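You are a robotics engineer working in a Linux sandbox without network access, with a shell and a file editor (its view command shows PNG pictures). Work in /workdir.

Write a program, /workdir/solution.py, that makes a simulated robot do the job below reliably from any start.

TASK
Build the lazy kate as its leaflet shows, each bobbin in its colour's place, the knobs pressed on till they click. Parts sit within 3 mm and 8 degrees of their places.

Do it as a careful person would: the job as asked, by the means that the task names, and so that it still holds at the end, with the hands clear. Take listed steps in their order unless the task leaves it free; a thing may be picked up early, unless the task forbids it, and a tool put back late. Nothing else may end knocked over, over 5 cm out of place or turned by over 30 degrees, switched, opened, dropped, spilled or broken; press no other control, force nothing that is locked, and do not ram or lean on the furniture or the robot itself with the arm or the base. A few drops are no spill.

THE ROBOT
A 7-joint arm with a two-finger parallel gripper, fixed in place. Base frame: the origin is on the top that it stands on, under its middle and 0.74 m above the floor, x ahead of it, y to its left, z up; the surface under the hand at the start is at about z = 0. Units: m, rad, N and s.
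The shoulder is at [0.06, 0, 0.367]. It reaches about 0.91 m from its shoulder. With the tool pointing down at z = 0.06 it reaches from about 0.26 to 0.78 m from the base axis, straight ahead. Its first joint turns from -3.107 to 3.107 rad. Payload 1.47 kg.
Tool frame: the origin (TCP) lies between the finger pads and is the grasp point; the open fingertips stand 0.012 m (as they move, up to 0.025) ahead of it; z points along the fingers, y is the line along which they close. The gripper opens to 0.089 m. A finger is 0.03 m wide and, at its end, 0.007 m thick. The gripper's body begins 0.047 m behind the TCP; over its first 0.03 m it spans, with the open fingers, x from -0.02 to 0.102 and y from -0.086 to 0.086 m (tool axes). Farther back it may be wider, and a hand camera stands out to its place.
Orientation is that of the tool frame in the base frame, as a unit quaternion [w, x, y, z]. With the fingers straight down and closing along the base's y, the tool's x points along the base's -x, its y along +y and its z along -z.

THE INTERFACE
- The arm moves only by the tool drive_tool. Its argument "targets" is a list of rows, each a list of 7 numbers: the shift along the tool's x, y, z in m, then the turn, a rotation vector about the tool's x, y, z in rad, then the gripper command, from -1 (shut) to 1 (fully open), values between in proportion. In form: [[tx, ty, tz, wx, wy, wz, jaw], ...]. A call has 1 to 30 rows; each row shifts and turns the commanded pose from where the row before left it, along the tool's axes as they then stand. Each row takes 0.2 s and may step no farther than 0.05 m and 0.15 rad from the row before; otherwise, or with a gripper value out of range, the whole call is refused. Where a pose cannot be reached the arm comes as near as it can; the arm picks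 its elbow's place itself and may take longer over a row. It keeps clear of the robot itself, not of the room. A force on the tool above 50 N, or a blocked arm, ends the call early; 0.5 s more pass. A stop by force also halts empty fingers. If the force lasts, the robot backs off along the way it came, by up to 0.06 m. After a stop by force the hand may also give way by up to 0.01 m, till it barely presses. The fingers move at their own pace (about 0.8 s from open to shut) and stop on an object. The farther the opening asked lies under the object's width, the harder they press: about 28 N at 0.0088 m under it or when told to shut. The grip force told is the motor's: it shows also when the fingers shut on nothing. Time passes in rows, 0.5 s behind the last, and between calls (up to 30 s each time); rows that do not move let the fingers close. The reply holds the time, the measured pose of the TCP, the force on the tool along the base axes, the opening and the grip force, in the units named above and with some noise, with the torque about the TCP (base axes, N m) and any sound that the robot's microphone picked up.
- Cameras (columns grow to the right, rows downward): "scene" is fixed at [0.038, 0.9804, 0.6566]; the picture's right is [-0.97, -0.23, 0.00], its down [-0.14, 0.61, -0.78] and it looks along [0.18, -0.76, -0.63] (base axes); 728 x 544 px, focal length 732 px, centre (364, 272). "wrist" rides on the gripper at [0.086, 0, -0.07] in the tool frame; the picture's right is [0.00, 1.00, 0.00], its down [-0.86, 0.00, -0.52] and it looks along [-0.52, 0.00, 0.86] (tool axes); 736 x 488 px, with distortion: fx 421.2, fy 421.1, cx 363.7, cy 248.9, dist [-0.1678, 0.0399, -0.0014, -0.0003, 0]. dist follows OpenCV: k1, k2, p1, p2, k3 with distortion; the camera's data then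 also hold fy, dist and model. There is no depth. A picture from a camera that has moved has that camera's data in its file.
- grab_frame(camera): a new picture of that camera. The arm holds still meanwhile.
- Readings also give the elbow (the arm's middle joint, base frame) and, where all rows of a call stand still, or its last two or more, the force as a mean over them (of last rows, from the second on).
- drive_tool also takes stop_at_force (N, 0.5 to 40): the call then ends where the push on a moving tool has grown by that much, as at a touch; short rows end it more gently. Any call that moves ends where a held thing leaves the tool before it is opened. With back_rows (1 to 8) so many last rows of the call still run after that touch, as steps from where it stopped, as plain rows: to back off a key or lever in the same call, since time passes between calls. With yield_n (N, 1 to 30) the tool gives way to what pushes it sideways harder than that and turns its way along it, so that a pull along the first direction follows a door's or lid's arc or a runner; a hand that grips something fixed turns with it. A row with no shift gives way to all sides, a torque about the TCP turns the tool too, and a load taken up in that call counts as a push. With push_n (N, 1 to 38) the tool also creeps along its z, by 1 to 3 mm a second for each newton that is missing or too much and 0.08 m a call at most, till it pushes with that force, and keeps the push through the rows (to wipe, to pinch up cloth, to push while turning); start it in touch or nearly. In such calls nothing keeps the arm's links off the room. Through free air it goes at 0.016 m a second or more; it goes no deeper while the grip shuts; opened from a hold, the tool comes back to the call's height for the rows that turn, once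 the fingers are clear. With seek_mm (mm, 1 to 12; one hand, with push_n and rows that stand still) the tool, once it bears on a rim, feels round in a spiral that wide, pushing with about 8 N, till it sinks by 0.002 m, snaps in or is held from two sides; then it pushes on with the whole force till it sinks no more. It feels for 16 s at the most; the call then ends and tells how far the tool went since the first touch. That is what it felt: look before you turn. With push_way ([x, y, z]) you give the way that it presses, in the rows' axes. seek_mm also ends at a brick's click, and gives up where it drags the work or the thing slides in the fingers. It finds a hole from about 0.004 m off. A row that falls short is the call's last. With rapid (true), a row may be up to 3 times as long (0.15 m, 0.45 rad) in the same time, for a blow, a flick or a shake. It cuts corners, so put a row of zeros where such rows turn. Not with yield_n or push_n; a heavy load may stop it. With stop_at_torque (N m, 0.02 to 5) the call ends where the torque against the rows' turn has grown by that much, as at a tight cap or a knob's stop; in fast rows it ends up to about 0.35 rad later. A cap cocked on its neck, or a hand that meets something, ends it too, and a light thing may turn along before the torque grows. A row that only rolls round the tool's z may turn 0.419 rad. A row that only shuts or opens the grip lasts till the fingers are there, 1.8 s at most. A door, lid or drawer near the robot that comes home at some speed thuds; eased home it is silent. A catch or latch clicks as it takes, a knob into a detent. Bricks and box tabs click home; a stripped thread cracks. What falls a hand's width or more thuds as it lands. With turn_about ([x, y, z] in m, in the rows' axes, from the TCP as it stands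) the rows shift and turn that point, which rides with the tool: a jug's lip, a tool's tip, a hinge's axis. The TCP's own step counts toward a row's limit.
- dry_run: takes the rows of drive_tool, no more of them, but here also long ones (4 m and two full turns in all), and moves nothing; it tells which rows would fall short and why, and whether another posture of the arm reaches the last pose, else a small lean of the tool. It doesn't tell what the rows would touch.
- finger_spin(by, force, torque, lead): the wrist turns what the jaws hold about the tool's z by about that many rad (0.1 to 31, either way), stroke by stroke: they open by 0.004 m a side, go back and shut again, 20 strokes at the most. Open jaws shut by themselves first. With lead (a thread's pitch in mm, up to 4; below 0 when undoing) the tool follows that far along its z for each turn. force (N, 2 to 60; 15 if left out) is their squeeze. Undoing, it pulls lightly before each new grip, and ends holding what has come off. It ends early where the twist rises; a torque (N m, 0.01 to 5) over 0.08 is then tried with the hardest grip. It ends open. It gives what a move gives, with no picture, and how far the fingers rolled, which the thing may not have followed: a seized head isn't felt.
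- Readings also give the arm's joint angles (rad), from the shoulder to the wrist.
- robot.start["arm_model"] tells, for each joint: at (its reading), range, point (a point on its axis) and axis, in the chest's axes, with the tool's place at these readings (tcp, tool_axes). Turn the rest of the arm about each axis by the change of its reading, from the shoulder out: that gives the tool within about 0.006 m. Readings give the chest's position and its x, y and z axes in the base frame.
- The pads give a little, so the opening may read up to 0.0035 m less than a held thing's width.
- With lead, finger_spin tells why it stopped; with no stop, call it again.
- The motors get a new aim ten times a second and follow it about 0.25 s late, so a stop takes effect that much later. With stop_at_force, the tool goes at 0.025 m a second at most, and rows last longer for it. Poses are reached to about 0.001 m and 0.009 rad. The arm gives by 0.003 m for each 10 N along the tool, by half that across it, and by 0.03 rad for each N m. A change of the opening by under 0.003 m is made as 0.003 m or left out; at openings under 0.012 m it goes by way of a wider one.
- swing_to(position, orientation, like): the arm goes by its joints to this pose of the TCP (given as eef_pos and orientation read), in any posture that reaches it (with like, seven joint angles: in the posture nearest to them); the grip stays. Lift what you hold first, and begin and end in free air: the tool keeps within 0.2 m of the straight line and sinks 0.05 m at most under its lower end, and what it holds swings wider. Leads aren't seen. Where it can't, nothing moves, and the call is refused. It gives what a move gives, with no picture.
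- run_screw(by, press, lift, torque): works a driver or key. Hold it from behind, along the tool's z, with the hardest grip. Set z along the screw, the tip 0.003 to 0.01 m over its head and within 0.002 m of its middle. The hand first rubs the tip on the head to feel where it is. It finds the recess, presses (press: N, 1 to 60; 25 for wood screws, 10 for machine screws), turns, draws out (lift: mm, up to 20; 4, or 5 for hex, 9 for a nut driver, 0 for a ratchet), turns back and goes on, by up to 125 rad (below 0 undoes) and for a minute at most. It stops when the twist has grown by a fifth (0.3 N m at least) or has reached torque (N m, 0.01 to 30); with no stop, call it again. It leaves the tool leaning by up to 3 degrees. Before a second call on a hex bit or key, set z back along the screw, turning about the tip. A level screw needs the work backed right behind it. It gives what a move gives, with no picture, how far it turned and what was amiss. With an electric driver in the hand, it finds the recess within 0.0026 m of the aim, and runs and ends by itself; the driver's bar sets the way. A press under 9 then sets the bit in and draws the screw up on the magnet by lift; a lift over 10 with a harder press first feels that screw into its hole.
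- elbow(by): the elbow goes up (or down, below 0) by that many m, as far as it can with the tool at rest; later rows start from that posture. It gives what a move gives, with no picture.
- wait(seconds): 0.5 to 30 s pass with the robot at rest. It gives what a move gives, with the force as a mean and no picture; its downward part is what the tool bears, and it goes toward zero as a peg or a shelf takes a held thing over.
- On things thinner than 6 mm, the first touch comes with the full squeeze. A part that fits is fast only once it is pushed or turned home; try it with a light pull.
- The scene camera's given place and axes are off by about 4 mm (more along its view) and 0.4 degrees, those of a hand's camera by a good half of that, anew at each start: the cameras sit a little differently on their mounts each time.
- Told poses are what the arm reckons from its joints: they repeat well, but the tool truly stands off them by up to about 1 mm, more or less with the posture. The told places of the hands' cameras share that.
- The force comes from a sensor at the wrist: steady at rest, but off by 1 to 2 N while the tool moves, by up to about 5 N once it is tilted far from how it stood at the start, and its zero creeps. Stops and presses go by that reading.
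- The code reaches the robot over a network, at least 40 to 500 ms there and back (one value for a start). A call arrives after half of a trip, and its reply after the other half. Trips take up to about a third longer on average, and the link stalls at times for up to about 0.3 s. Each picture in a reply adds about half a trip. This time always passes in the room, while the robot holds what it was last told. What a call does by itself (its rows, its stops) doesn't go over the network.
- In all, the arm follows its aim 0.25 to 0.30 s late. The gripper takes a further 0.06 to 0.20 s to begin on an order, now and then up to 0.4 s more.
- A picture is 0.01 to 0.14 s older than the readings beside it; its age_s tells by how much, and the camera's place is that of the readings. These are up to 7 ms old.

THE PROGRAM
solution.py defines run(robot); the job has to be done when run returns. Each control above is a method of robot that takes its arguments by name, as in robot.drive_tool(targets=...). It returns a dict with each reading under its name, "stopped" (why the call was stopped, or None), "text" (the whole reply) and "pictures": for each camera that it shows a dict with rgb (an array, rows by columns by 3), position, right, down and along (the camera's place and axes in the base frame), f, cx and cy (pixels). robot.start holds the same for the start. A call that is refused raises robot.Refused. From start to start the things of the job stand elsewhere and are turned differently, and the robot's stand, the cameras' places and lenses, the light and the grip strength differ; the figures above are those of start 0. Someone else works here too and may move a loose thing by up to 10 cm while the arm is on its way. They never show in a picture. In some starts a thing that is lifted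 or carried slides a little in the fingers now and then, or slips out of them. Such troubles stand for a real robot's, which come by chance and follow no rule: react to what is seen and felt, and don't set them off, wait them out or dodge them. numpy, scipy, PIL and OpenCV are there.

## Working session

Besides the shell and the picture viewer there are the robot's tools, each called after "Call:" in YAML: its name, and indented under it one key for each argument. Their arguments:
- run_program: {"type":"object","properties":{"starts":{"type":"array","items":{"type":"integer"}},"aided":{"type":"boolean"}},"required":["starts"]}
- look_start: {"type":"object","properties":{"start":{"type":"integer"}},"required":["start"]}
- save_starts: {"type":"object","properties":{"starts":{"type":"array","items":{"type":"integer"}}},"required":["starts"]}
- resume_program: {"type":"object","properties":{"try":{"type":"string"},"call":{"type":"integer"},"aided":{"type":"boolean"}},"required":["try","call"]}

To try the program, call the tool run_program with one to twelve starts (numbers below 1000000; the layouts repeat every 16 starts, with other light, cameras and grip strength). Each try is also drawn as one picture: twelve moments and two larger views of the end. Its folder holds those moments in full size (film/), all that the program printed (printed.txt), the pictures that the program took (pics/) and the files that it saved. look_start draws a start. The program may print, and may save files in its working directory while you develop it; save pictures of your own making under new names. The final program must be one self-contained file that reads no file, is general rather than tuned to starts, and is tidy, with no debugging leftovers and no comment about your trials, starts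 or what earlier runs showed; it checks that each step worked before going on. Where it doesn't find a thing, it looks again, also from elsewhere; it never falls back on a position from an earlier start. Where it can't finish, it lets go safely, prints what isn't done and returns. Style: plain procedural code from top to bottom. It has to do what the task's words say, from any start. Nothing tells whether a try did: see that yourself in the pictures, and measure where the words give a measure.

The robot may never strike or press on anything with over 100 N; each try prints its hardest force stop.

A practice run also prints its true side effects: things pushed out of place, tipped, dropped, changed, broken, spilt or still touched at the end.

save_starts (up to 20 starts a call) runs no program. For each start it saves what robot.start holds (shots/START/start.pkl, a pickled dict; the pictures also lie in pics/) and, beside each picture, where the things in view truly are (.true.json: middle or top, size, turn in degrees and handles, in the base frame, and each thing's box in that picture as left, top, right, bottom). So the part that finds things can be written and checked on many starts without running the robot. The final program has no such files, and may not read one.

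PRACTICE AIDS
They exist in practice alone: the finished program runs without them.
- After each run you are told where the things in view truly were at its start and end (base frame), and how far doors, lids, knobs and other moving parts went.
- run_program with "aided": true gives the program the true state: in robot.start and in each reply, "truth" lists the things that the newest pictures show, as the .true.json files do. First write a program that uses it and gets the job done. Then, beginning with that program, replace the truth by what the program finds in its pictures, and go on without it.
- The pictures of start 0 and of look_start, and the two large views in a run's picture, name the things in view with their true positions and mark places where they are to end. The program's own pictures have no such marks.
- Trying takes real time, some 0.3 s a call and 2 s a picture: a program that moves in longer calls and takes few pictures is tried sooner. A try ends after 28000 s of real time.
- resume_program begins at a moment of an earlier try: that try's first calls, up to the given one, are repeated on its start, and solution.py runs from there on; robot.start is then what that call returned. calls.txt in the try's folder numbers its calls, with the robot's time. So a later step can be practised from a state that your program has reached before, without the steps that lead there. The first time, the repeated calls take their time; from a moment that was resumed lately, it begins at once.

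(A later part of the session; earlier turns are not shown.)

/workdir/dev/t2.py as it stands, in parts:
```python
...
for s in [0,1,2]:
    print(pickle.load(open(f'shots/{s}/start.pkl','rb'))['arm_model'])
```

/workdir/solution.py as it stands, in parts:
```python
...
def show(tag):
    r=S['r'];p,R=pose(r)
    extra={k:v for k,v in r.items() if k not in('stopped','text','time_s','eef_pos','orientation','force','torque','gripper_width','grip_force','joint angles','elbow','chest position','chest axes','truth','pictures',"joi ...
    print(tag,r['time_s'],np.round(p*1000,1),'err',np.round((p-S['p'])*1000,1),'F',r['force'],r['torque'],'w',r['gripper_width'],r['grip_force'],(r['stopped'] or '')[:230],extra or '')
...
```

View /workdir/dev/a.png

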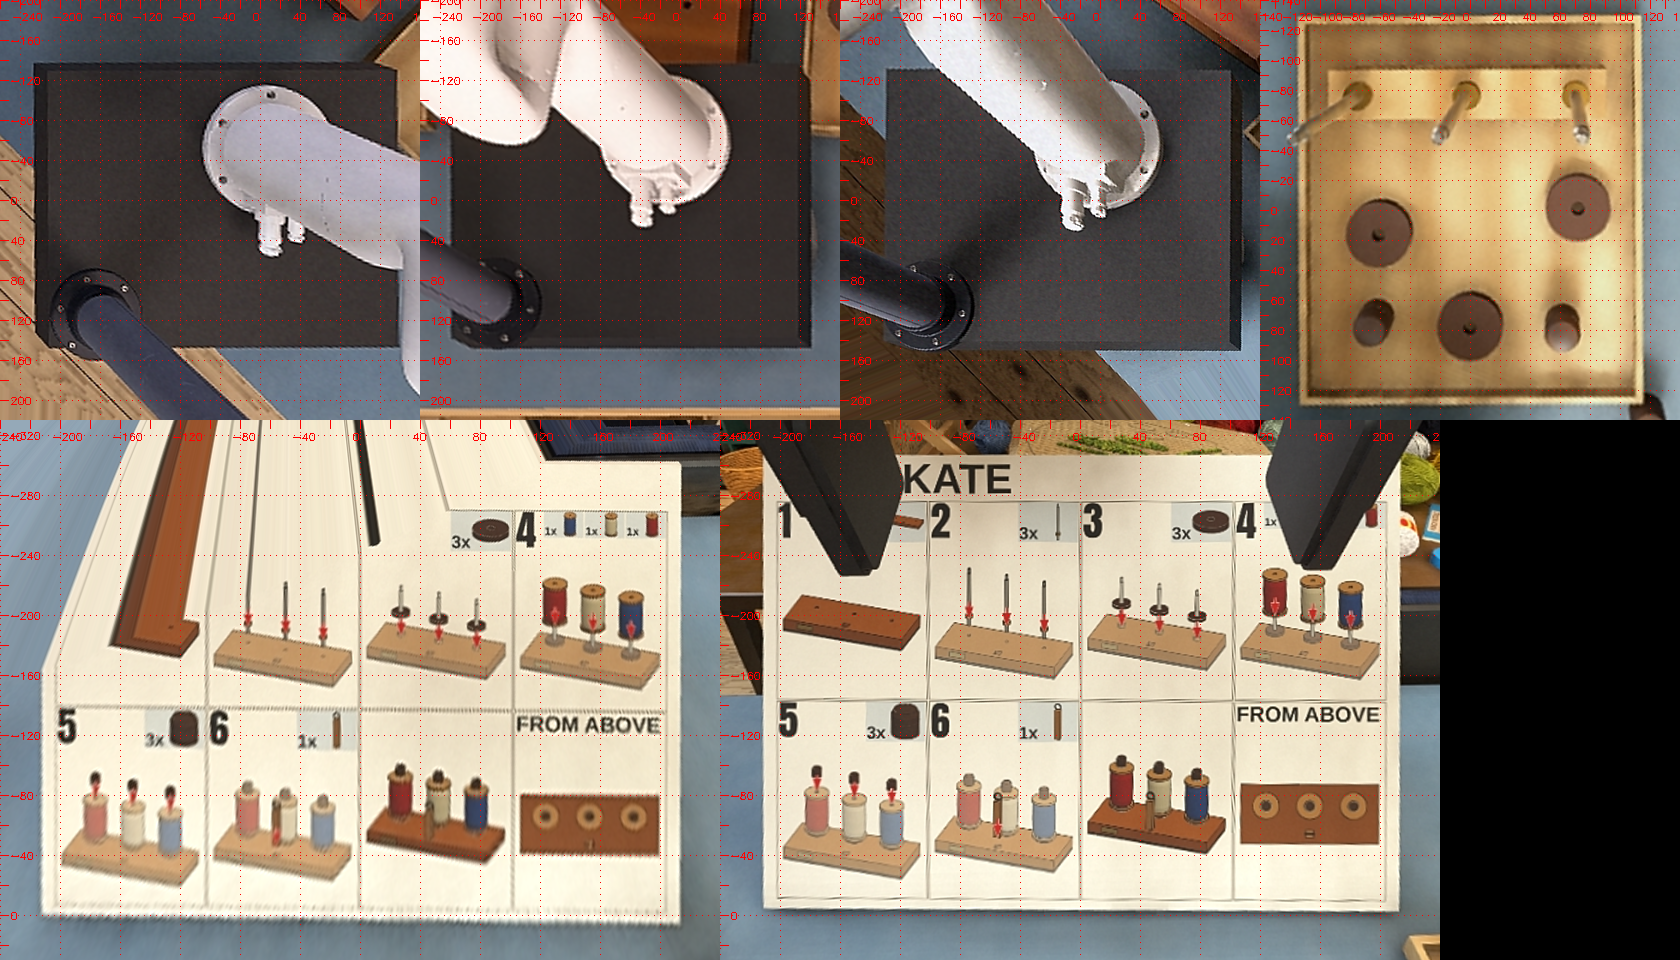

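```bash
cd /workdir && mkdir -p src
cat > src/a_model.py <<'E'
"""Build the lazy kate: rods, brake discs, bobbins, knobs and yarn guide, in the leaflet's order.

Every thing is a dict with a kind and a pose (a 4 x 4 frame in the robot's base frame). A kind is a
list of drums and blocks, which serve both to find the thing by its outline in the hand camera's
pictures and to keep the hand clear of it. Units are m, rad and N.
"""
from types import SimpleNamespace

import cv2
import numpy as np
from numpy.linalg import inv, norm
from scipy.optimize import least_squares
from scipy.spatial.transform import Rotation

DEG = np.pi / 180
X, Y, Z = np.eye(3)

arm = SimpleNamespace()      # the robot, its last reading and what it was last told
world = SimpleNamespace()    # what is known about the things on the table


class Trouble(Exception):
    """A step that cannot be done."""


# ---------------------------------------------------------------- frames

def turn(vector):
    return cv2.Rodrigues(np.asarray(vector, float))[0]


def turn_vector(axes):
    return Rotation.from_matrix(axes).as_rotvec()


def frame(origin=(0, 0, 0), axes=np.eye(3)):
    pose = np.eye(4)
    pose[:3, :3], pose[:3, 3] = axes, origin
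    return pose


def standing(x, y, z, yaw=0.0):
    return frame([x, y, z], turn(Z * yaw))


def shifted(pose, shift):
    return frame(pose[:3, 3] + shift, pose[:3, :3])


def carry(pose, points):
    return np.asarray(points, float) @ pose[:3, :3].T + pose[:3, 3]


def yaw_of(pose):
    return np.arctan2(pose[1, 0], pose[0, 0])


def wrapped(angle):
    return (angle + np.pi) % (2 * np.pi) - np.pi


# ---------------------------------------------------------------- shapes

def drum(radius, low, high, x=0.0, y=0.0, edges="top foot sides"):
    return dict(pose=frame([x, y, (low + high) / 2]), half=np.array([radius, radius, (high - low) / 2]),
                round=True, edges=edges)


def block(xs, ys, zs, edges="top foot sides"):
    spans = np.sort([xs, ys, zs], axis=1)
    return dict(pose=frame(spans.mean(1)), half=(spans[:, 1] - spans[:, 0]) / 2, round=False, edges=edges)


def both(half, middle=0.0):
    return middle - half, middle + half


BASE_TOP = 0.034
HOLES = [(-0.095, 0.018), (0.0, 0.018), (0.095, 0.018)]     # left to right, seen from the socket's side
SOCKET = (0.0, -0.043)
TRAY_FLOOR, TRAY_RIM, HOLDER_FLOOR = 0.006, 0.018, 0.010
TRAY_HALF = (0.115, 0.13)
SHEET_HALF, SHEET_LENGTH = 0.21, 0.297
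SHEET = frame([0, 0, 0.002], turn(X * 62 * DEG))             # the leaflet's face, from its lower edge

TRAY = [block(both(TRAY_HALF[0]), both(TRAY_HALF[1]), both(0, TRAY_RIM), "top"),
        block(both(0.110), both(0.125), both(0, TRAY_RIM), "top")]
TRAY += [block((side * 0.110, side * 0.115), both(0.13), (0, TRAY_RIM), "") for side in (-1, 1)]
TRAY += [block(both(0.115), (side * 0.125, side * 0.13), (0, TRAY_RIM), "") for side in (-1, 1)]

SHAPES = {
    "base": [block(both(0.15), both(0.065), (0, BASE_TOP), "top"),
             block(both(0.0085, SOCKET[0]), both(0.0085, SOCKET[1]), both(0, BASE_TOP), "top")]
            + [drum(0.0044, BASE_TOP, BASE_TOP, x, y, "top") for x, y in HOLES],
    "rod": [drum(0.004, 0, 0.022, edges="sides"), drum(0.009, 0.022, 0.028),
            drum(0.004, 0.028, 0.1415, edges="sides"), drum(0.003, 0.1415, 0.153, edges="sides"),
            drum(0.0022, 0.153, 0.154, edges="top")],
    "disc": [drum(0.022, 0, 0.008), drum(0.0045, 0.008, 0.008, edges="top")],
    "bobbin": [drum(0.029, 0, 0.007), drum(0.027, 0.007, 0.093, edges=""), drum(0.029, 0.093, 0.1),
               drum(0.0047, 0.1, 0.1, edges="top"), drum(0.0047, 0, 0, edges="foot")],
    "knob": [drum(0.012, 0, 0.02, edges="foot sides"), drum(0.0095, 0.02, 0.025, edges="top")],
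    "guide": [block(both(0.008), both(0.008), (0, 0.098)),
              dict(drum(0.01, -0.0015, 0.0015, edges=""), pose=frame([0, 0, 0.107], turn(X * np.pi / 2))),
              dict(drum(0.0102, 0, 0, edges="top"), pose=frame([0, 0, 0.107], turn(X * np.pi / 2)))],
    "tray": TRAY,
    "rack": [block(both(0.095), both(0.017), (0, 0.032))],
    "holder": [block(both(0.018), both(0.018), (0, 0.03))],
    "leaflet": [dict(block(both(SHEET_HALF), both(SHEET_LENGTH / 2), both(0.001), "top"),
                     pose=SHEET @ frame([0, SHEET_LENGTH / 2, -0.001])),
                block(both(SHEET_HALF), (0, 0.195), (0, 0.004), ""),
                block(both(0.06), (0.1, 0.195), (0, 0.17), "")],
}
HEIGHT = {"rod": 0.154, "disc": 0.008, "bobbin": 0.1, "knob": 0.025, "guide": 0.116}
WIDTH = {"rod": 0.008, "disc": 0.044, "bobbin": 0.058, "knob": 0.024, "guide": 0.016}

# The robot's own stand: plate, pedestal, the arm's column and the post behind it.
SHOULDER = np.array([0.06, 0.0])
STAND = [block((-0.148, 0.133), (-0.128, 0.215), (0.068, 0.1)), drum(0.1, 0, 0.07),
         drum(0.068, 0.1, 0.43, *SHOULDER), drum(0.04, 0.1, 1.0, -0.1, 0.167)]

FULL_OPENING = 0.089
CAMERA_PLACE = np.array([0.086, 0.0, -0.07])
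CAMERA_LOOK = np.array([-0.518, 0.0, 0.855])
HAND_BODY = [block((-0.021, 0.03), both(0.053), (-0.08, -0.046)), block(both(0.039), both(0.053), (-0.15, -0.08)),
             block((-0.058, -0.03), both(0.02), (-0.12, -0.08)), drum(0.046, -0.27, -0.15),
             block((0.074, 0.108), both(0.015), (-0.1, -0.062)), block((0.035, 0.08), both(0.006), (-0.13, -0.09))]


def fingertip(opening):
    """How far the fingertips stand ahead of the TCP: they swing on 55 mm links."""
    return np.sqrt(0.055 ** 2 - (opening / 2 - 0.009) ** 2) - 0.0299


def fingers(opening):
    tip, solids = fingertip(opening), []
    for half_x, inner, outer, back, front in [(0.015, 0, 0.007, 0.039, 0), (0.008, 0, 0.014, 0.045, 0.01),
                                              (0.015, 0.003, 0.02, 0.054, 0.039), (0.01, 0.01, 0.036, 0.07, 0.05),
                                              (0.007, 0.02, 0.055 - 0.15 * opening, 0.105, 0.06)]:
        for side in (-1, 1):
            solids.append(block(both(half_x), (side * (opening / 2 + inner), side * (opening / 2 + outer)),
                                (tip - back, tip - front)))
    return solids


def posed(solids, pose):
    return [dict(solid, pose=pose @ solid["pose"]) for solid in solids]


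def solids_of(things):
    return [solid for thing in things for solid in posed(SHAPES[thing["kind"]], thing["pose"])]


def surroundings(*without):
    """The solids of all that is known to stand on the table, but for the given things."""
    things = [thing for thing in world.things if not any(thing is other for other in without)]
    return STAND + solids_of(things)


def skin(solids, spacing=0.007):
    """Points that cover the solids' surfaces."""
    points = []
    for solid in solids:
        half = solid["half"]
        grid = np.stack(np.meshgrid(*[np.linspace(-1, 1, int(2 * h / spacing) + 2) for h in half]), -1).reshape(-1, 3)
        grid = grid[np.abs(grid).max(1) == 1]
        if solid["round"]:
            grid[:, :2] *= (np.abs(grid[:, :2]).max(1) / np.maximum(norm(grid[:, :2], axis=1), 1e-9))[:, None]
        points.append(carry(solid["pose"], grid * half))
    return np.vstack(points)


def distances(points, solid):
    """Signed distances of points from a solid."""
    local = np.abs((points - solid["pose"][:3, 3]) @ solid["pose"][:3, :3])
    if solid["round"]:
        local[:, 0], local[:, 1] = np.hypot(local[:, 0], local[:, 1]), 0
    beyond = local - solid["half"]
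    return norm(np.maximum(beyond, 0), axis=1) + np.minimum(beyond.max(1), 0)


def clearance(points, solids, enough=0.04):
    """The least distance between the points and the solids, up to enough."""
    low, high = points.min(0), points.max(0)
    least = enough
    for solid in solids:
        middle, extent = solid["pose"][:3, 3], np.abs(solid["pose"][:3, :3]) @ solid["half"] + max(least, 0)
        if np.all(middle + extent > low) and np.all(middle - extent < high):
            near = points[np.all(np.abs(points - middle) < extent, axis=1)]
            if len(near):
                least = min(least, distances(near, solid).min())
    return least


def hidden(points, eye, solids):
    """Which points the solids hide from the eye."""
    covered = np.zeros(len(points), bool)
    for solid in solids:
        half, back = solid["half"] - 0.0002, inv(solid["pose"])
        if half.min() <= 0:
            continue
        start = carry(back, points)
        way = carry(back, eye) - start + 1e-12
        ends = np.array([(-half - start) / way, (half - start) / way])
        enter, leave = ends.min(0).max(1), ends.max(0).min(1)
        if solid["round"]:
            a, b = (way[:, :2] ** 2).sum(1), (way[:, :2] * start[:, :2]).sum(1)
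            root = np.sqrt(np.maximum(b * b - a * ((start[:, :2] ** 2).sum(1) - half[0] ** 2), 0))
            enter, leave = np.maximum(enter, (-b - root) / a), np.minimum(leave, (root - b) / a)
        covered |= (enter < leave) & (leave > 0) & (enter < 1)
    return covered


def edge_points(solid, eye):
    """Points on a solid's edges and contours as seen from the eye, and the edges' directions there."""
    (hx, hy, hz), lines, points, ways = solid["half"], [], [np.zeros((0, 3))], [np.zeros((0, 3))]
    levels = [z for name, z in (("top", hz), ("foot", -hz)) if name in solid["edges"]]
    if solid["round"]:
        angles = np.linspace(0, 2 * np.pi, int(np.clip(hx * 3000, 12, 48)), endpoint=False)
        outward = np.column_stack([np.cos(angles), np.sin(angles), 0 * angles])
        for z in levels:
            points.append(outward * hx + Z * z)
            ways.append(np.cross(Z, outward))
        x, y, _ = carry(inv(solid["pose"]), eye)
        spread = np.arccos(min(1, hx / max(np.hypot(x, y), 1e-9)))
        corners = [hx * np.array([np.cos(a), np.sin(a), 0]) for a in np.arctan2(y, x) + np.array([-spread, spread])]
    else:
        corners = [np.array([sx * hx, sy * hy, 0]) for sx, sy in ((1, 1), (-1, 1), (-1, -1), (1, -1))]
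        lines = [(corners[i - 1] + Z * z, corners[i] + Z * z) for z in levels for i in range(4)]
    if "sides" in solid["edges"]:
        lines += [(corner - Z * hz, corner + Z * hz) for corner in corners]
    for start, end in lines:
        count = int(np.clip(norm(end - start) / 0.0025, 1, 24))
        points.append(start + (np.arange(count)[:, None] + 1) / (count + 1) * (end - start))
        ways.append(np.tile((end - start) / norm(end - start), (count, 1)))
    return carry(solid["pose"], np.vstack(points)), np.vstack(ways) @ solid["pose"][:3, :3].T
E
cat > src/b_motion.py <<'E'


# ---------------------------------------------------------------- the arm

def hand_axes(heading, tilt=0.0):
    """Fingers down, the camera looking along the heading; tilt swings the fingers towards the heading."""
    return turn(Z * heading) @ turn(-Y * tilt) @ np.diag([-1.0, 1.0, -1.0])


def azimuth_of(point):
    return np.arctan2(point[1] - SHOULDER[1], point[0] - SHOULDER[0])


def to_polar(pose):
    """Azimuth, radius, height, twist and lean of the tool. At twist 0 the camera is on the far side."""
    azimuth = azimuth_of(pose[:3, 3])
    x, y, z, w = Rotation.from_matrix(hand_axes(azimuth + np.pi).T @ pose[:3, :3]).as_quat()
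    twist = wrapped(2 * np.arctan2(z, w))
    lean = turn_vector((hand_axes(azimuth + np.pi) @ turn(Z * twist)).T @ pose[:3, :3])
    return np.array([azimuth, norm(pose[:2, 3] - SHOULDER), pose[2, 3], twist, lean[0], lean[1]])


def from_polar(polar):
    azimuth, radius, height, twist, lean_x, lean_y = polar
    origin = [*(SHOULDER + radius * np.array([np.cos(azimuth), np.sin(azimuth)])), height]
    return frame(origin, hand_axes(azimuth + np.pi) @ turn(Z * twist) @ turn([lean_x, lean_y, 0]))


def tool_at(joints):
    """The tool's pose at these joint angles, and its Jacobian."""
    model, moved, axes, points = arm.model, np.eye(4), [], []
    for angle, point, axis in zip(joints - model["at"], model["point"], model["axis"]):
        axes.append(moved[:3, :3] @ axis)
        points.append(carry(moved, point))
        spin = turn(axis * angle)
        moved = moved @ frame(point - spin @ point, spin)
    pose = moved @ frame(model["tcp"], model["tool_axes"].T)
    jacobian = np.hstack([np.cross(axes, pose[:3, 3] - np.array(points)), axes]).T
    return shifted(pose, arm.chest), jacobian


def posture(pose):
    """Joint angles, elbow up and well inside their ranges, that reach the pose; None if there are none."""
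    azimuth, _, _, twist, _, _ = to_polar(pose)
    joints = np.array([azimuth, 0.2, 0.0, 2.1, 0.0, 0.8, twist])
    low, high = arm.model["range"].T + np.array([[0.2, 0.2, 0.2, 0.35, 0.2, 0.2, 0.3], [-0.2, -0.2, -0.2, -0.03, -0.2, -0.2, -0.3]])
    weights = np.array([1, 1, 0.3, 1, 0.5, 1, 1])
    for _ in range(30):
        reached, jacobian = tool_at(joints)
        error = np.r_[pose[:3, 3] - reached[:3, 3], turn_vector(pose[:3, :3] @ reached[:3, :3].T)]
        if norm(error[:3]) < 0.0005 and norm(error[3:]) < 0.003:
            return joints
        step = weights * (jacobian.T @ np.linalg.solve(jacobian * weights @ jacobian.T + 2e-4 * np.eye(6), error))
        joints = np.clip(joints + step / max(1, np.abs(step).max() / 0.5), low, high)
    return None


def note(reading):
    """Take over what a call has told."""
    w, x, y, z = reading["orientation"]
    arm.pose = frame(reading["eef_pos"], Rotation.from_quat([x, y, z, w]).as_matrix())
    arm.force = np.array(reading.get("mean force", reading["force"]), float)
    arm.opening, arm.joints = reading["gripper_width"], np.array(reading["joint angles"])
    arm.reading = reading


def rows_along(path, pace):
    """Rows of drive_tool that lead from the commanded pose through the poses, pace being the longest step."""
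    rows, poses, start = [], [], arm.aim
    for goal in path:
        shift, spin = goal[:3, 3] - start[:3, 3], turn_vector(start[:3, :3].T @ goal[:3, :3])
        count = int(max(norm(shift) / pace, norm(spin) / 0.12) + 0.999) or 1
        for _ in range(count):
            rows.append([*map(float, start[:3, :3].T @ shift / count), *map(float, spin / count), arm.jaw])
            start = frame(start[:3, 3] + shift / count, start[:3, :3] @ turn(spin / count))
            poses.append(start)
    return rows, poses


def drive(path, pace=0.04, rest=0, **options):
    """Move through the poses, then stand still for rest rows. Tells whether the tool got to the end."""
    rows, poses = rows_along(list(path) + list(path[-1:]) * rest, pace)
    for first in range(0, len(rows), 30):
        start = arm.aim
        note(arm.robot.drive_tool(targets=rows[first:first + 30], **options))
        arm.aim = poses[first:first + 30][-1]
        if arm.reading["stopped"] or "fell short" in arm.reading["text"]:
            way = arm.aim[:3, 3] - start[:3, 3]
            way /= max(norm(way), 1e-9)
            arm.aim = shifted(start, way * (way @ (arm.pose[:3, 3] - start[:3, 3])))
            take_up_slack(0.003)
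            return False
    if norm(arm.force - arm.tare) < 3:
        take_up_slack(0.0015)
    return True


def take_up_slack(slack):
    """Where the tool rests far from the pose that is believed to be commanded, believe the tool."""
    if norm(arm.pose[:3, 3] - arm.aim[:3, 3]) > slack:
        arm.aim = frame(arm.pose[:3, 3], arm.aim[:3, :3])
    if norm(turn_vector(arm.pose[:3, :3].T @ arm.aim[:3, :3])) > 0.015:
        arm.aim = frame(arm.aim[:3, 3], arm.pose[:3, :3])


def set_jaws(opening):
    arm.jaw = float(np.clip(2 * opening / FULL_OPENING - 1, -1, 1))
    drive([arm.aim], rest=2)


def hand_skin(opening):
    return np.vstack([skin(fingers(opening)), skin(HAND_BODY, 0.01)])


def route(goal, margin=0.02):
    """The lowest arch round the robot's column on which hand and load reach the goal clear of everything."""
    start, end = to_polar(arm.aim), to_polar(goal)
    span = np.abs(end - start)
    count = int(max(np.hypot(span[0] * max(start[1], end[1]), span[1]) / 0.025, span[3:].max() / 0.11, 1)) + 1
    stations = start + np.linspace(0, 1, count + 1)[:, None] * (end - start)
    stations[:, 1] = np.maximum(stations[:, 1], min(0.25, max(start[1], end[1])) * np.sin(np.linspace(0, np.pi, count + 1)) ** 0.3)
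    points = hand_skin(max(arm.opening, (arm.jaw + 1) / 2 * FULL_OPENING))
    if arm.held:
        points = np.vstack([points, skin(posed(SHAPES[arm.held["kind"]], arm.hold))])
    solids = surroundings(arm.held)
    del solids[2:4]
    for station in stations:
        while station[2] < 0.5:
            there = carry(from_polar(station), points)
            if there[:, 2].min() > 0.01 + margin and clearance(there, solids, margin) >= margin:
                break
            station[2] += 0.01
    heights = stations[:, 2].copy()
    for i in range(count):
        for j in range(i + 2, count + 1):
            stations[i:j + 1, 2] = np.maximum(stations[i:j + 1, 2], np.linspace(heights[i], heights[j], j - i + 1))
    return [from_polar(station) for station in stations] + [goal]


def travel(goal):
    """Go to a pose in free air. Tells whether the tool got there."""
    return drive(route(goal), rest=1)


def straighten_arm(goal):
    """Swing to a pose in free air, in the arm's natural posture."""
    x, y, z, w = Rotation.from_matrix(goal[:3, :3]).as_quat()
    note(arm.robot.swing_to(position=goal[:3, 3].tolist(), orientation=[float(v) for v in (w, x, y, z)],
                            like=posture(goal).tolist()))
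    arm.aim = goal
    take_up_slack(0.0015)
E
cat > src/c_vision.py <<'E'


# ---------------------------------------------------------------- pictures

def make_shot(picture, pose, opening):
    """A picture of the hand camera with all that is needed to measure in it."""
    u, _, vt = np.linalg.svd(np.array([picture["right"], picture["down"], picture["along"]], float).T)
    told = frame(picture["position"], u @ vt)
    arm.camera_places.append(inv(pose) @ told)
    places = np.array(arm.camera_places)
    on_tool = frame(np.median(places[:, :3, 3], axis=0), Rotation.from_matrix(places[:, :3, :3]).mean().as_matrix())
    image = cv2.GaussianBlur(picture["rgb"].astype(np.float32), (0, 0), 0.6)
    shot = dict(image=image, told=told, tool=told @ inv(on_tool), dist=np.array(picture["dist"], float),
                focus=np.array([picture["f"], picture["fy"]]), centre=np.array([picture["cx"], picture["cy"]]))
    shot["fingers"] = posed(fingers(opening), shot["tool"])
    shot["clear"] = np.ones(image.shape[:2], np.uint8)
    for solid in shot["fingers"]:
        corners = project(shot, skin([solid], 0.02))
        cv2.fillConvexPoly(shot["clear"], cv2.convexHull(corners.astype(np.int32)), 0)
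    shot["clear"] = cv2.erode(shot["clear"], np.ones((5, 5), np.uint8), borderValue=0)
    shot["edges"] = edge_field(image) * shot["clear"]
    return shot


def snap():
    picture = arm.robot.grab_frame(camera="wrist")["pictures"]["wrist"]
    return make_shot(picture, arm.pose, arm.opening)


def edge_field(image):
    """Per pixel a complex number: its angle twice that of the edge's normal, its size near 1 on a clear edge."""
    logs = np.log(image + 25)
    slope = cv2.Sobel(logs, cv2.CV_32F, 1, 0) + 1j * cv2.Sobel(logs, cv2.CV_32F, 0, 1)
    square, power = (slope ** 2).sum(2), (np.abs(slope) ** 2).sum(2)
    real, imag, power = (cv2.GaussianBlur(part.astype(np.float32), (0, 0), 0.8) for part in (square.real, square.imag, power))
    return (real + 1j * imag) / (power + 0.06)


def camera_of(shot, mount=None):
    """The camera's true frame: the told one, corrected by how the camera sits on its mount."""
    mount = arm.mount if mount is None else mount
    return shot["told"] @ frame(mount[:3], turn(mount[3:]))


def project(shot, points, mount=None):
    local = carry(inv(camera_of(shot, mount)), points)
    depth = np.maximum(local[..., 2], 1e-3)
    x, y = np.clip(local[..., 0] / depth, -1.6, 1.6), np.clip(local[..., 1] / depth, -1.6, 1.6)
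    k1, k2, p1, p2, k3 = shot["dist"]
    r2 = x * x + y * y
    gain = 1 + r2 * (k1 + r2 * (k2 + r2 * k3))
    bent = np.stack([x * gain + 2 * p1 * x * y + p2 * (r2 + 2 * x * x),
                     y * gain + 2 * p2 * x * y + p1 * (r2 + 2 * y * y)], -1)
    return bent * shot["focus"] + shot["centre"]


def nearest(layer, pixels):
    """A layer's values at the pixels; beyond the picture, those of its border."""
    columns = np.clip((pixels[..., 0] + 0.5).astype(int), 0, layer.shape[1] - 1)
    rows = np.clip((pixels[..., 1] + 0.5).astype(int), 0, layer.shape[0] - 1)
    return layer[rows, columns]


def sample(image, pixels):
    pixels = pixels.astype(np.float32)
    return cv2.remap(image, pixels[..., 0], pixels[..., 1], cv2.INTER_CUBIC, borderMode=cv2.BORDER_REPLICATE)


def outline(kind, pose, shot, others=()):
    """The points of a thing's outline that face the camera, and their normals in the picture."""
    solids, eye = posed(SHAPES[kind], pose), camera_of(shot)[:3, 3]
    points, ways = (np.vstack(parts) for parts in zip(*[edge_points(solid, eye) for solid in solids]))
    shown = ~hidden(points, eye, solids + list(others))
    points, ways = points[shown], ways[shown]
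    along = project(shot, points + 1e-4 * ways) - project(shot, points)
    return points, along[:, ::-1] * [-1, 1] / np.maximum(norm(along, axis=1), 1e-9)[:, None]


def find_edges(shot, pixels, normals, reach):
    """Where the strongest step of colour lies along each normal, and how strong it is."""
    steps = np.arange(-reach - 1, reach + 1.01, 0.5)
    line = pixels[:, None] + steps[:, None] * normals[:, None]
    across = (normals[:, ::-1] * [-1, 1])[:, None]
    profile = sum(sample(shot["image"], line + offset * across) for offset in (-0.8, 0, 0.8)) / 3
    slope, steps = norm(profile[:, 2:] - profile[:, :-2], axis=2), steps[1:-1]
    rows = np.arange(len(pixels))
    best = np.argmax((slope * np.exp(-0.5 * (steps / reach) ** 2))[:, 1:-1], axis=1) + 1
    before, peak, after = slope[rows, best - 1], slope[rows, best], slope[rows, best + 1]
    offset = steps[best] + 0.25 * np.clip((before - after) / np.minimum(before - 2 * peak + after, -1e-6), -1, 1)
    return pixels + offset[:, None] * normals, peak * (peak >= np.maximum(before, after))


def fit(kind, pose, shots, play, about=None, others=(), reaches=(5, 3, 2, 2), mount_play=(0,) * 6):
    """Refine a pose till the thing's outline lies on the pictures' edges.

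    play gives how far it may be off along and round the axes of the frame about (0: not at all), and
    mount_play the same for the camera on its mount, which is then corrected too.
    """
    about = pose if about is None else about
    play = np.r_[play, mount_play].astype(float)
    free, first_mount = np.flatnonzero(play), arm.mount

    def unpack(values):
        change = np.zeros(12)
        change[free] = values * play[free]
        return about @ frame(change[:3], turn(change[3:6])) @ inv(about) @ pose, first_mount + change[6:]

    def misfit(values, seen, softness):
        moved, mount = unpack(values)
        errors = [values]
        for shot, local, edges, normals, weights in seen:
            off = ((project(shot, carry(moved, local), mount) - edges) * normals).sum(1) / softness
            errors.append(weights * softness * np.sign(off) * np.sqrt(np.log1p(off ** 2)))
        return np.concatenate(errors)

    values = np.zeros(len(free))
    for reach in reaches:
        moved, arm.mount = unpack(values)
        seen = []
        for shot in shots:
            points, normals = outline(kind, moved, shot, others)
            shown = nearest(shot["clear"], project(shot, points)) > 0
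            if shown.any():
                edges, strength = find_edges(shot, project(shot, points[shown]), normals[shown], reach)
                seen.append((shot, carry(inv(moved), points[shown]), edges, normals[shown], np.clip((strength - 3) / 15, 0, 1)))
        values = least_squares(misfit, values, args=(seen, reach / 4), diff_step=None, max_nfev=15).x
    moved, arm.mount = unpack(values)
    return moved


def match(kind, pose, shots, shifts=np.zeros((1, 3)), others=()):
    """For each shift of the pose: how well the thing's outline agrees with the pictures' edges, up to 1."""
    total, count, wanted = np.zeros(len(shifts)), np.zeros(len(shifts)), 0
    for shot in shots:
        points, normals = outline(kind, pose, shot, others)
        pixels = project(shot, points + shifts[:, None])
        total += (nearest(shot["edges"], pixels) * (normals[:, 0] - 1j * normals[:, 1]) ** 2).real.sum(1)
        count += nearest(shot["clear"], pixels).sum(1)
        wanted = max(wanted, len(points))
    return total / np.maximum(count, max(0.6 * wanted, 20))


def level_grid(reach, step):
    ticks = np.arange(-int(reach / step), int(reach / step) + 1) * step
    return np.array([[x, y, 0.0] for x in ticks for y in ticks])


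def scan_flat(kind, height, shots, yaws, count):
    """The best places, anywhere on the table, of a large thing's flat outline at a known height."""
    cell, corner, size = 0.002, np.array([-0.25, -0.7]), (800, 640)
    rows, columns = np.indices(size)
    ground = np.dstack([corner[0] + cell * columns, corner[1] + cell * rows, np.full(size, height)])
    field, seen = np.zeros(size, complex), np.zeros(size)
    for shot in shots:
        pixels = project(shot, ground)
        clear = cv2.erode(nearest(shot["clear"], pixels), np.ones((5, 5), np.uint8))
        field += edge_field(np.maximum(sample(shot["image"], pixels), 0)) * clear
        seen += clear
    field /= np.maximum(seen, 1)
    best, best_yaw, half = np.full(size, -1.0), np.zeros(size), 90
    for yaw in yaws:
        pattern = np.zeros((2 * half + 1, 2 * half + 1), complex)
        solids = [solid for solid in posed(SHAPES[kind], standing(0, 0, 0, yaw)) if solid["edges"]]
        for solid in solids:
            points, ways = edge_points(solid, Z)
            at = np.rint(points[:, :2] / cell).astype(int) + half
            np.add.at(pattern, (at[:, 1], at[:, 0]), -(ways[:, 0] + 1j * ways[:, 1]) ** 2 / len(points) / len(solids))
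        score = sum(cv2.filter2D(part(field).astype(np.float32), -1, part(pattern).astype(np.float32),
                                 borderType=cv2.BORDER_CONSTANT) for part in (np.real, np.imag))
        best_yaw[score > best] = yaw
        best = np.maximum(best, score)
    found = []
    for _ in range(count):
        row, column = np.unravel_index(best.argmax(), size)
        found.append((best[row, column], standing(*ground[row, column, :2], 0, best_yaw[row, column])))
        best[np.hypot(rows - row, columns - column) * cell < 0.1] = -1
    return found
E
cat > dev/build.py <<'E'
import glob,sys
src=''.join(open(f).read() for f in sorted(glob.glob('/workdir/src/*.py')))
open('/workdir/dev/core.py','w').write(src)
extra=''.join(open(f'/workdir/dev/{n}.py').read() for n in sys.argv[1:])
open('/workdir/solution.py','w').write(src+extra)
E
cat > dev/off.py <<'E'
import sys,json,pickle,glob,time; sys.path.insert(0,'/workdir/dev')
from core import *
import core
def init(s=0):
    st=pickle.load(open(f'/workdir/shots/{s%16}/start.pkl','rb'))
    arm.model={k:np.array(v) for k,v in st['arm_model'].items()}; arm.chest=np.array(st['chest position'])
    arm.mount=np.zeros(6); arm.camera_places=[]; arm.held=None; arm.tare=np.zeros(3); arm.jaw=1.; note(st); arm.aim=arm.pose; world.things=[]
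    c=st['pictures']['wrist']; make_shot(c,arm.pose,arm.opening); arm.on=arm.camera_places[0]
    return st
def load(path,opening=0.089):
    j=json.load(open(path.replace('.png','.json'))); j['rgb']=cv2.imread(path)[:,:,::-1].copy()
    u,_,vt=np.linalg.svd(np.array([j['right'],j['down'],j['along']],float).T)
    s=make_shot(j,frame(j['position'],u@vt)@inv(arm.on),opening); s['rgb']=j['rgb']; s['name']=path; return s
def draw(shot,items,scale=1,crop=None,others=()):
    im=np.clip(shot['image'],0,255).astype(np.uint8)[:,:,::-1].copy()
    im=cv2.resize(im,None,fx=scale,fy=scale,interpolation=cv2.INTER_CUBIC); allp=[]
    cs,_=cv2.findContours(cv2.resize(shot['clear'],None,fx=scale,fy=scale,interpolation=0),cv2.RETR_LIST,cv2.CHAIN_APPROX_NONE); cv2.drawContours(im,cs,-1,(255,0,255),1)
    for kind,pose in items:
        p,n=outline(kind,pose,shot,others); uv=(project(shot,p)+0.5)*scale-0.5; allp.append(uv)
        for u in uv: cv2.circle(im,(int(u[0]*16),int(u[1]*16)),16,(0,255,0),-1,cv2.LINE_AA,4)
    if crop:
        a=np.vstack(allp); c=np.clip((a.min(0)+a.max(0))/2,crop/2,np.array(im.shape[1::-1])-crop/2).astype(int); im=im[c[1]-crop//2:c[1]+crop//2,c[0]-crop//2:c[0]+crop//2]
    return im
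def tile(ims,cols,path='/workdir/dev/a.png'):
    H=max(i.shape[0] for i in ims); W=max(i.shape[1] for i in ims); ims=[cv2.copyMakeBorder(i,0,H-i.shape[0],0,W-i.shape[1],0) for i in ims]
    while len(ims)%cols: ims.append(ims[0]*0)
    cv2.imwrite(path,np.vstack([np.hstack(ims[i:i+cols]) for i in range(0,len(ims),cols)]))
def show(p): return f"{np.round(p[:3,3]*1000,2)} yaw {yaw_of(p)/DEG:.1f} lean {np.round(p[:2,2]/DEG,2)}"
E
python3 dev/build.py && cat > dev/t6.py <<'E'
from off import *
init(0)
P='/workdir/runs/004_start0/pics/%03d_wrist.png'
sv=[load(P%n) for n in (92,95,97,100)]
t=time.time(); f=scan_flat('base',BASE_TOP,sv,np.arange(0,360,2)*DEG,3); print(time.time()-t,[(round(s,2),show(p)) for s,p in f])
base=f[0][1]
t=time.time(); f=scan_flat('tray',TRAY_RIM,sv,np.arange(0,180,2)*DEG,4); print(time.time()-t,[(round(s,2),show(p)) for s,p in f])
cal=[load(P%n) for n in (44,49,54,57,62)]
LEVEL=(.01,.01,0,0,0,.1)
t=time.time(); base=fit('base',base,cal,LEVEL,reaches=(14,10,6,3,2,2),mount_play=(.004,)*3+(.005,)*3); print(time.time()-t,show(base),np.round(arm.mount*1000,2),match('base',base,cal))
np.save('/workdir/dev/mount0.npy',arm.mount)
ims=[]
def test(kind,pose,shot,play=(.01,.01,.002,0,0,0),scale=2,others=()):
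    g=level_grid(.006,.001); sc=match(kind,pose,[shot],g,others); p=fit(kind,shifted(pose,g[sc.argmax()]),[shot],play,others=others); print(kind,show(p),round(sc.max(),2),match(kind,p,[shot],others=others)); ims.append(draw(shot,[(kind,p)],scale,440,others)); return p
Q='/workdir/runs/003_start0/pics/%03d_wrist.png'; W='/workdir/runs/006_start0/pics/%03d_wrist.png'
rack=posed(SHAPES['rack'],standing(.382,-.094,0,-90*DEG))
test('rod',standing(.382,-.094,.01),load(Q%22),others=rack,scale=2.5)
test('rod',standing(.382,-.094,.01),load(Q%31),others=rack,scale=2)
test('disc',standing(.286,-.032,.006),load(Q%27),scale=3)
test('knob',standing(.228,-.029,.006),load(Q%27),scale=4)
test('knob',standing(.16,-.213,0),load(W%26),scale=3)
test('bobbin',standing(.374,.497,.006),load(Q%43),scale=1.9)
h=posed(SHAPES['holder'],standing(.336,.609,0,-78*DEG))
test('guide',standing(.336,.609,.01,-78*DEG),load(W%17),(.01,.01,.002,0,0,.1),others=h,scale=1.6)
test('guide',standing(.336,.609,.01,-78*DEG),load(Q%41),(.01,.01,.002,0,0,.1),others=h,scale=2.6)
test('tray',f[0][1],sv[2],(.01,.01,.005,0,0,.1))
a=-91*DEG
test('leaflet',standing(.553-.0965,.222+.002,0,a),load(Q%3),(.01,.01,.003,.05,0,.1),scale=.91)
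test('rod',standing(.3050,.3041,.039),load('/workdir/runs/005_start0/pics/015_wrist.png',0.008),(.003,.003,.001,.02,.02,0),scale=1.35)
test('rod',standing(.3037,.3049,.012),load('/workdir/runs/005_start0/pics/032_wrist.png',0.03),(.001,.001,.001,.02,.02,0),others=posed(SHAPES['base'],base),scale=2.7)
tile(ims,4)
E
cd dev && python3 t6.py
```

```text
8.244368314743042 [(np.float64(0.61), '[272. 216.   0.] yaw -98.0 lean [0. 0.]'), (np.float64(0.25), '[352. 570.   0.] yaw -158.0 lean [0. 0.]'), (np.float64(0.22), '[ 776. -208.    0.] yaw 74.0 lean [0. 0.]')]
4.209678888320923 [(np.float64(0.9), '[306. -92.   0.] yaw 90.0 lean [0. 0.]'), (np.float64(0.57), '[278. 532.   0.] yaw 102.0 lean [0. 0.]'), (np.float64(0.45), '[-6. 42.  0.] yaw 0.0 lean [0. 0.]'), (np.float64(0.42), '[  40. -536.    0.] yaw 0.0 lean [0. 0.]')]
0.28476524353027344 [271.28 213.6    0.  ] yaw -98.6 lean [0. 0.] [ 1.36  1.51 -2.51 -2.11  1.56 -4.72] [0.96788371]
rod [382.42 -92.86   9.47] yaw 0.0 lean [0. 0.] 0.68 [0.67124504]
rod [383.31 -93.17  10.08] yaw 0.0 lean [0. 0.] 0.73 [0.71804897]
disc [284.05 -30.95   6.41] yaw 0.0 lean [0. 0.] 0.94 [0.94378917]
knob [226.   -28.03   5.06] yaw 0.0 lean [0. 0.] 0.85 [0.78378101]
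knob [ 156.62 -211.2    -1.99] yaw 0.0 lean [0. 0.] 0.66 [0.6753005]
bobbin [372.57 497.21   6.43] yaw 0.0 lean [0. 0.] 0.77 [0.778734]
guide [338.36 609.26   9.22] yaw -77.5 lean [0. 0.] 0.83 [0.82854869]
guide [335.17 609.26  10.51] yaw -81.3 lean [0. 0.] 0.7 [0.70160639]
tray [301.84 -94.25  -1.76] yaw 90.5 lean [0. 0.] 0.95 [0.95580029]
leaflet [456.68 223.43   3.77] yaw -91.0 lean [ 1.63 -0.03] 0.75 [0.80491326]
rod [303.41 304.53  39.42] yaw -0.0 lean [-0.17 -0.09] 0.81 [0.83484655]
rod [303.79 304.97  12.12] yaw 0.0 lean [ 0.13 -0.07] 0.75 [0.74796774]
```

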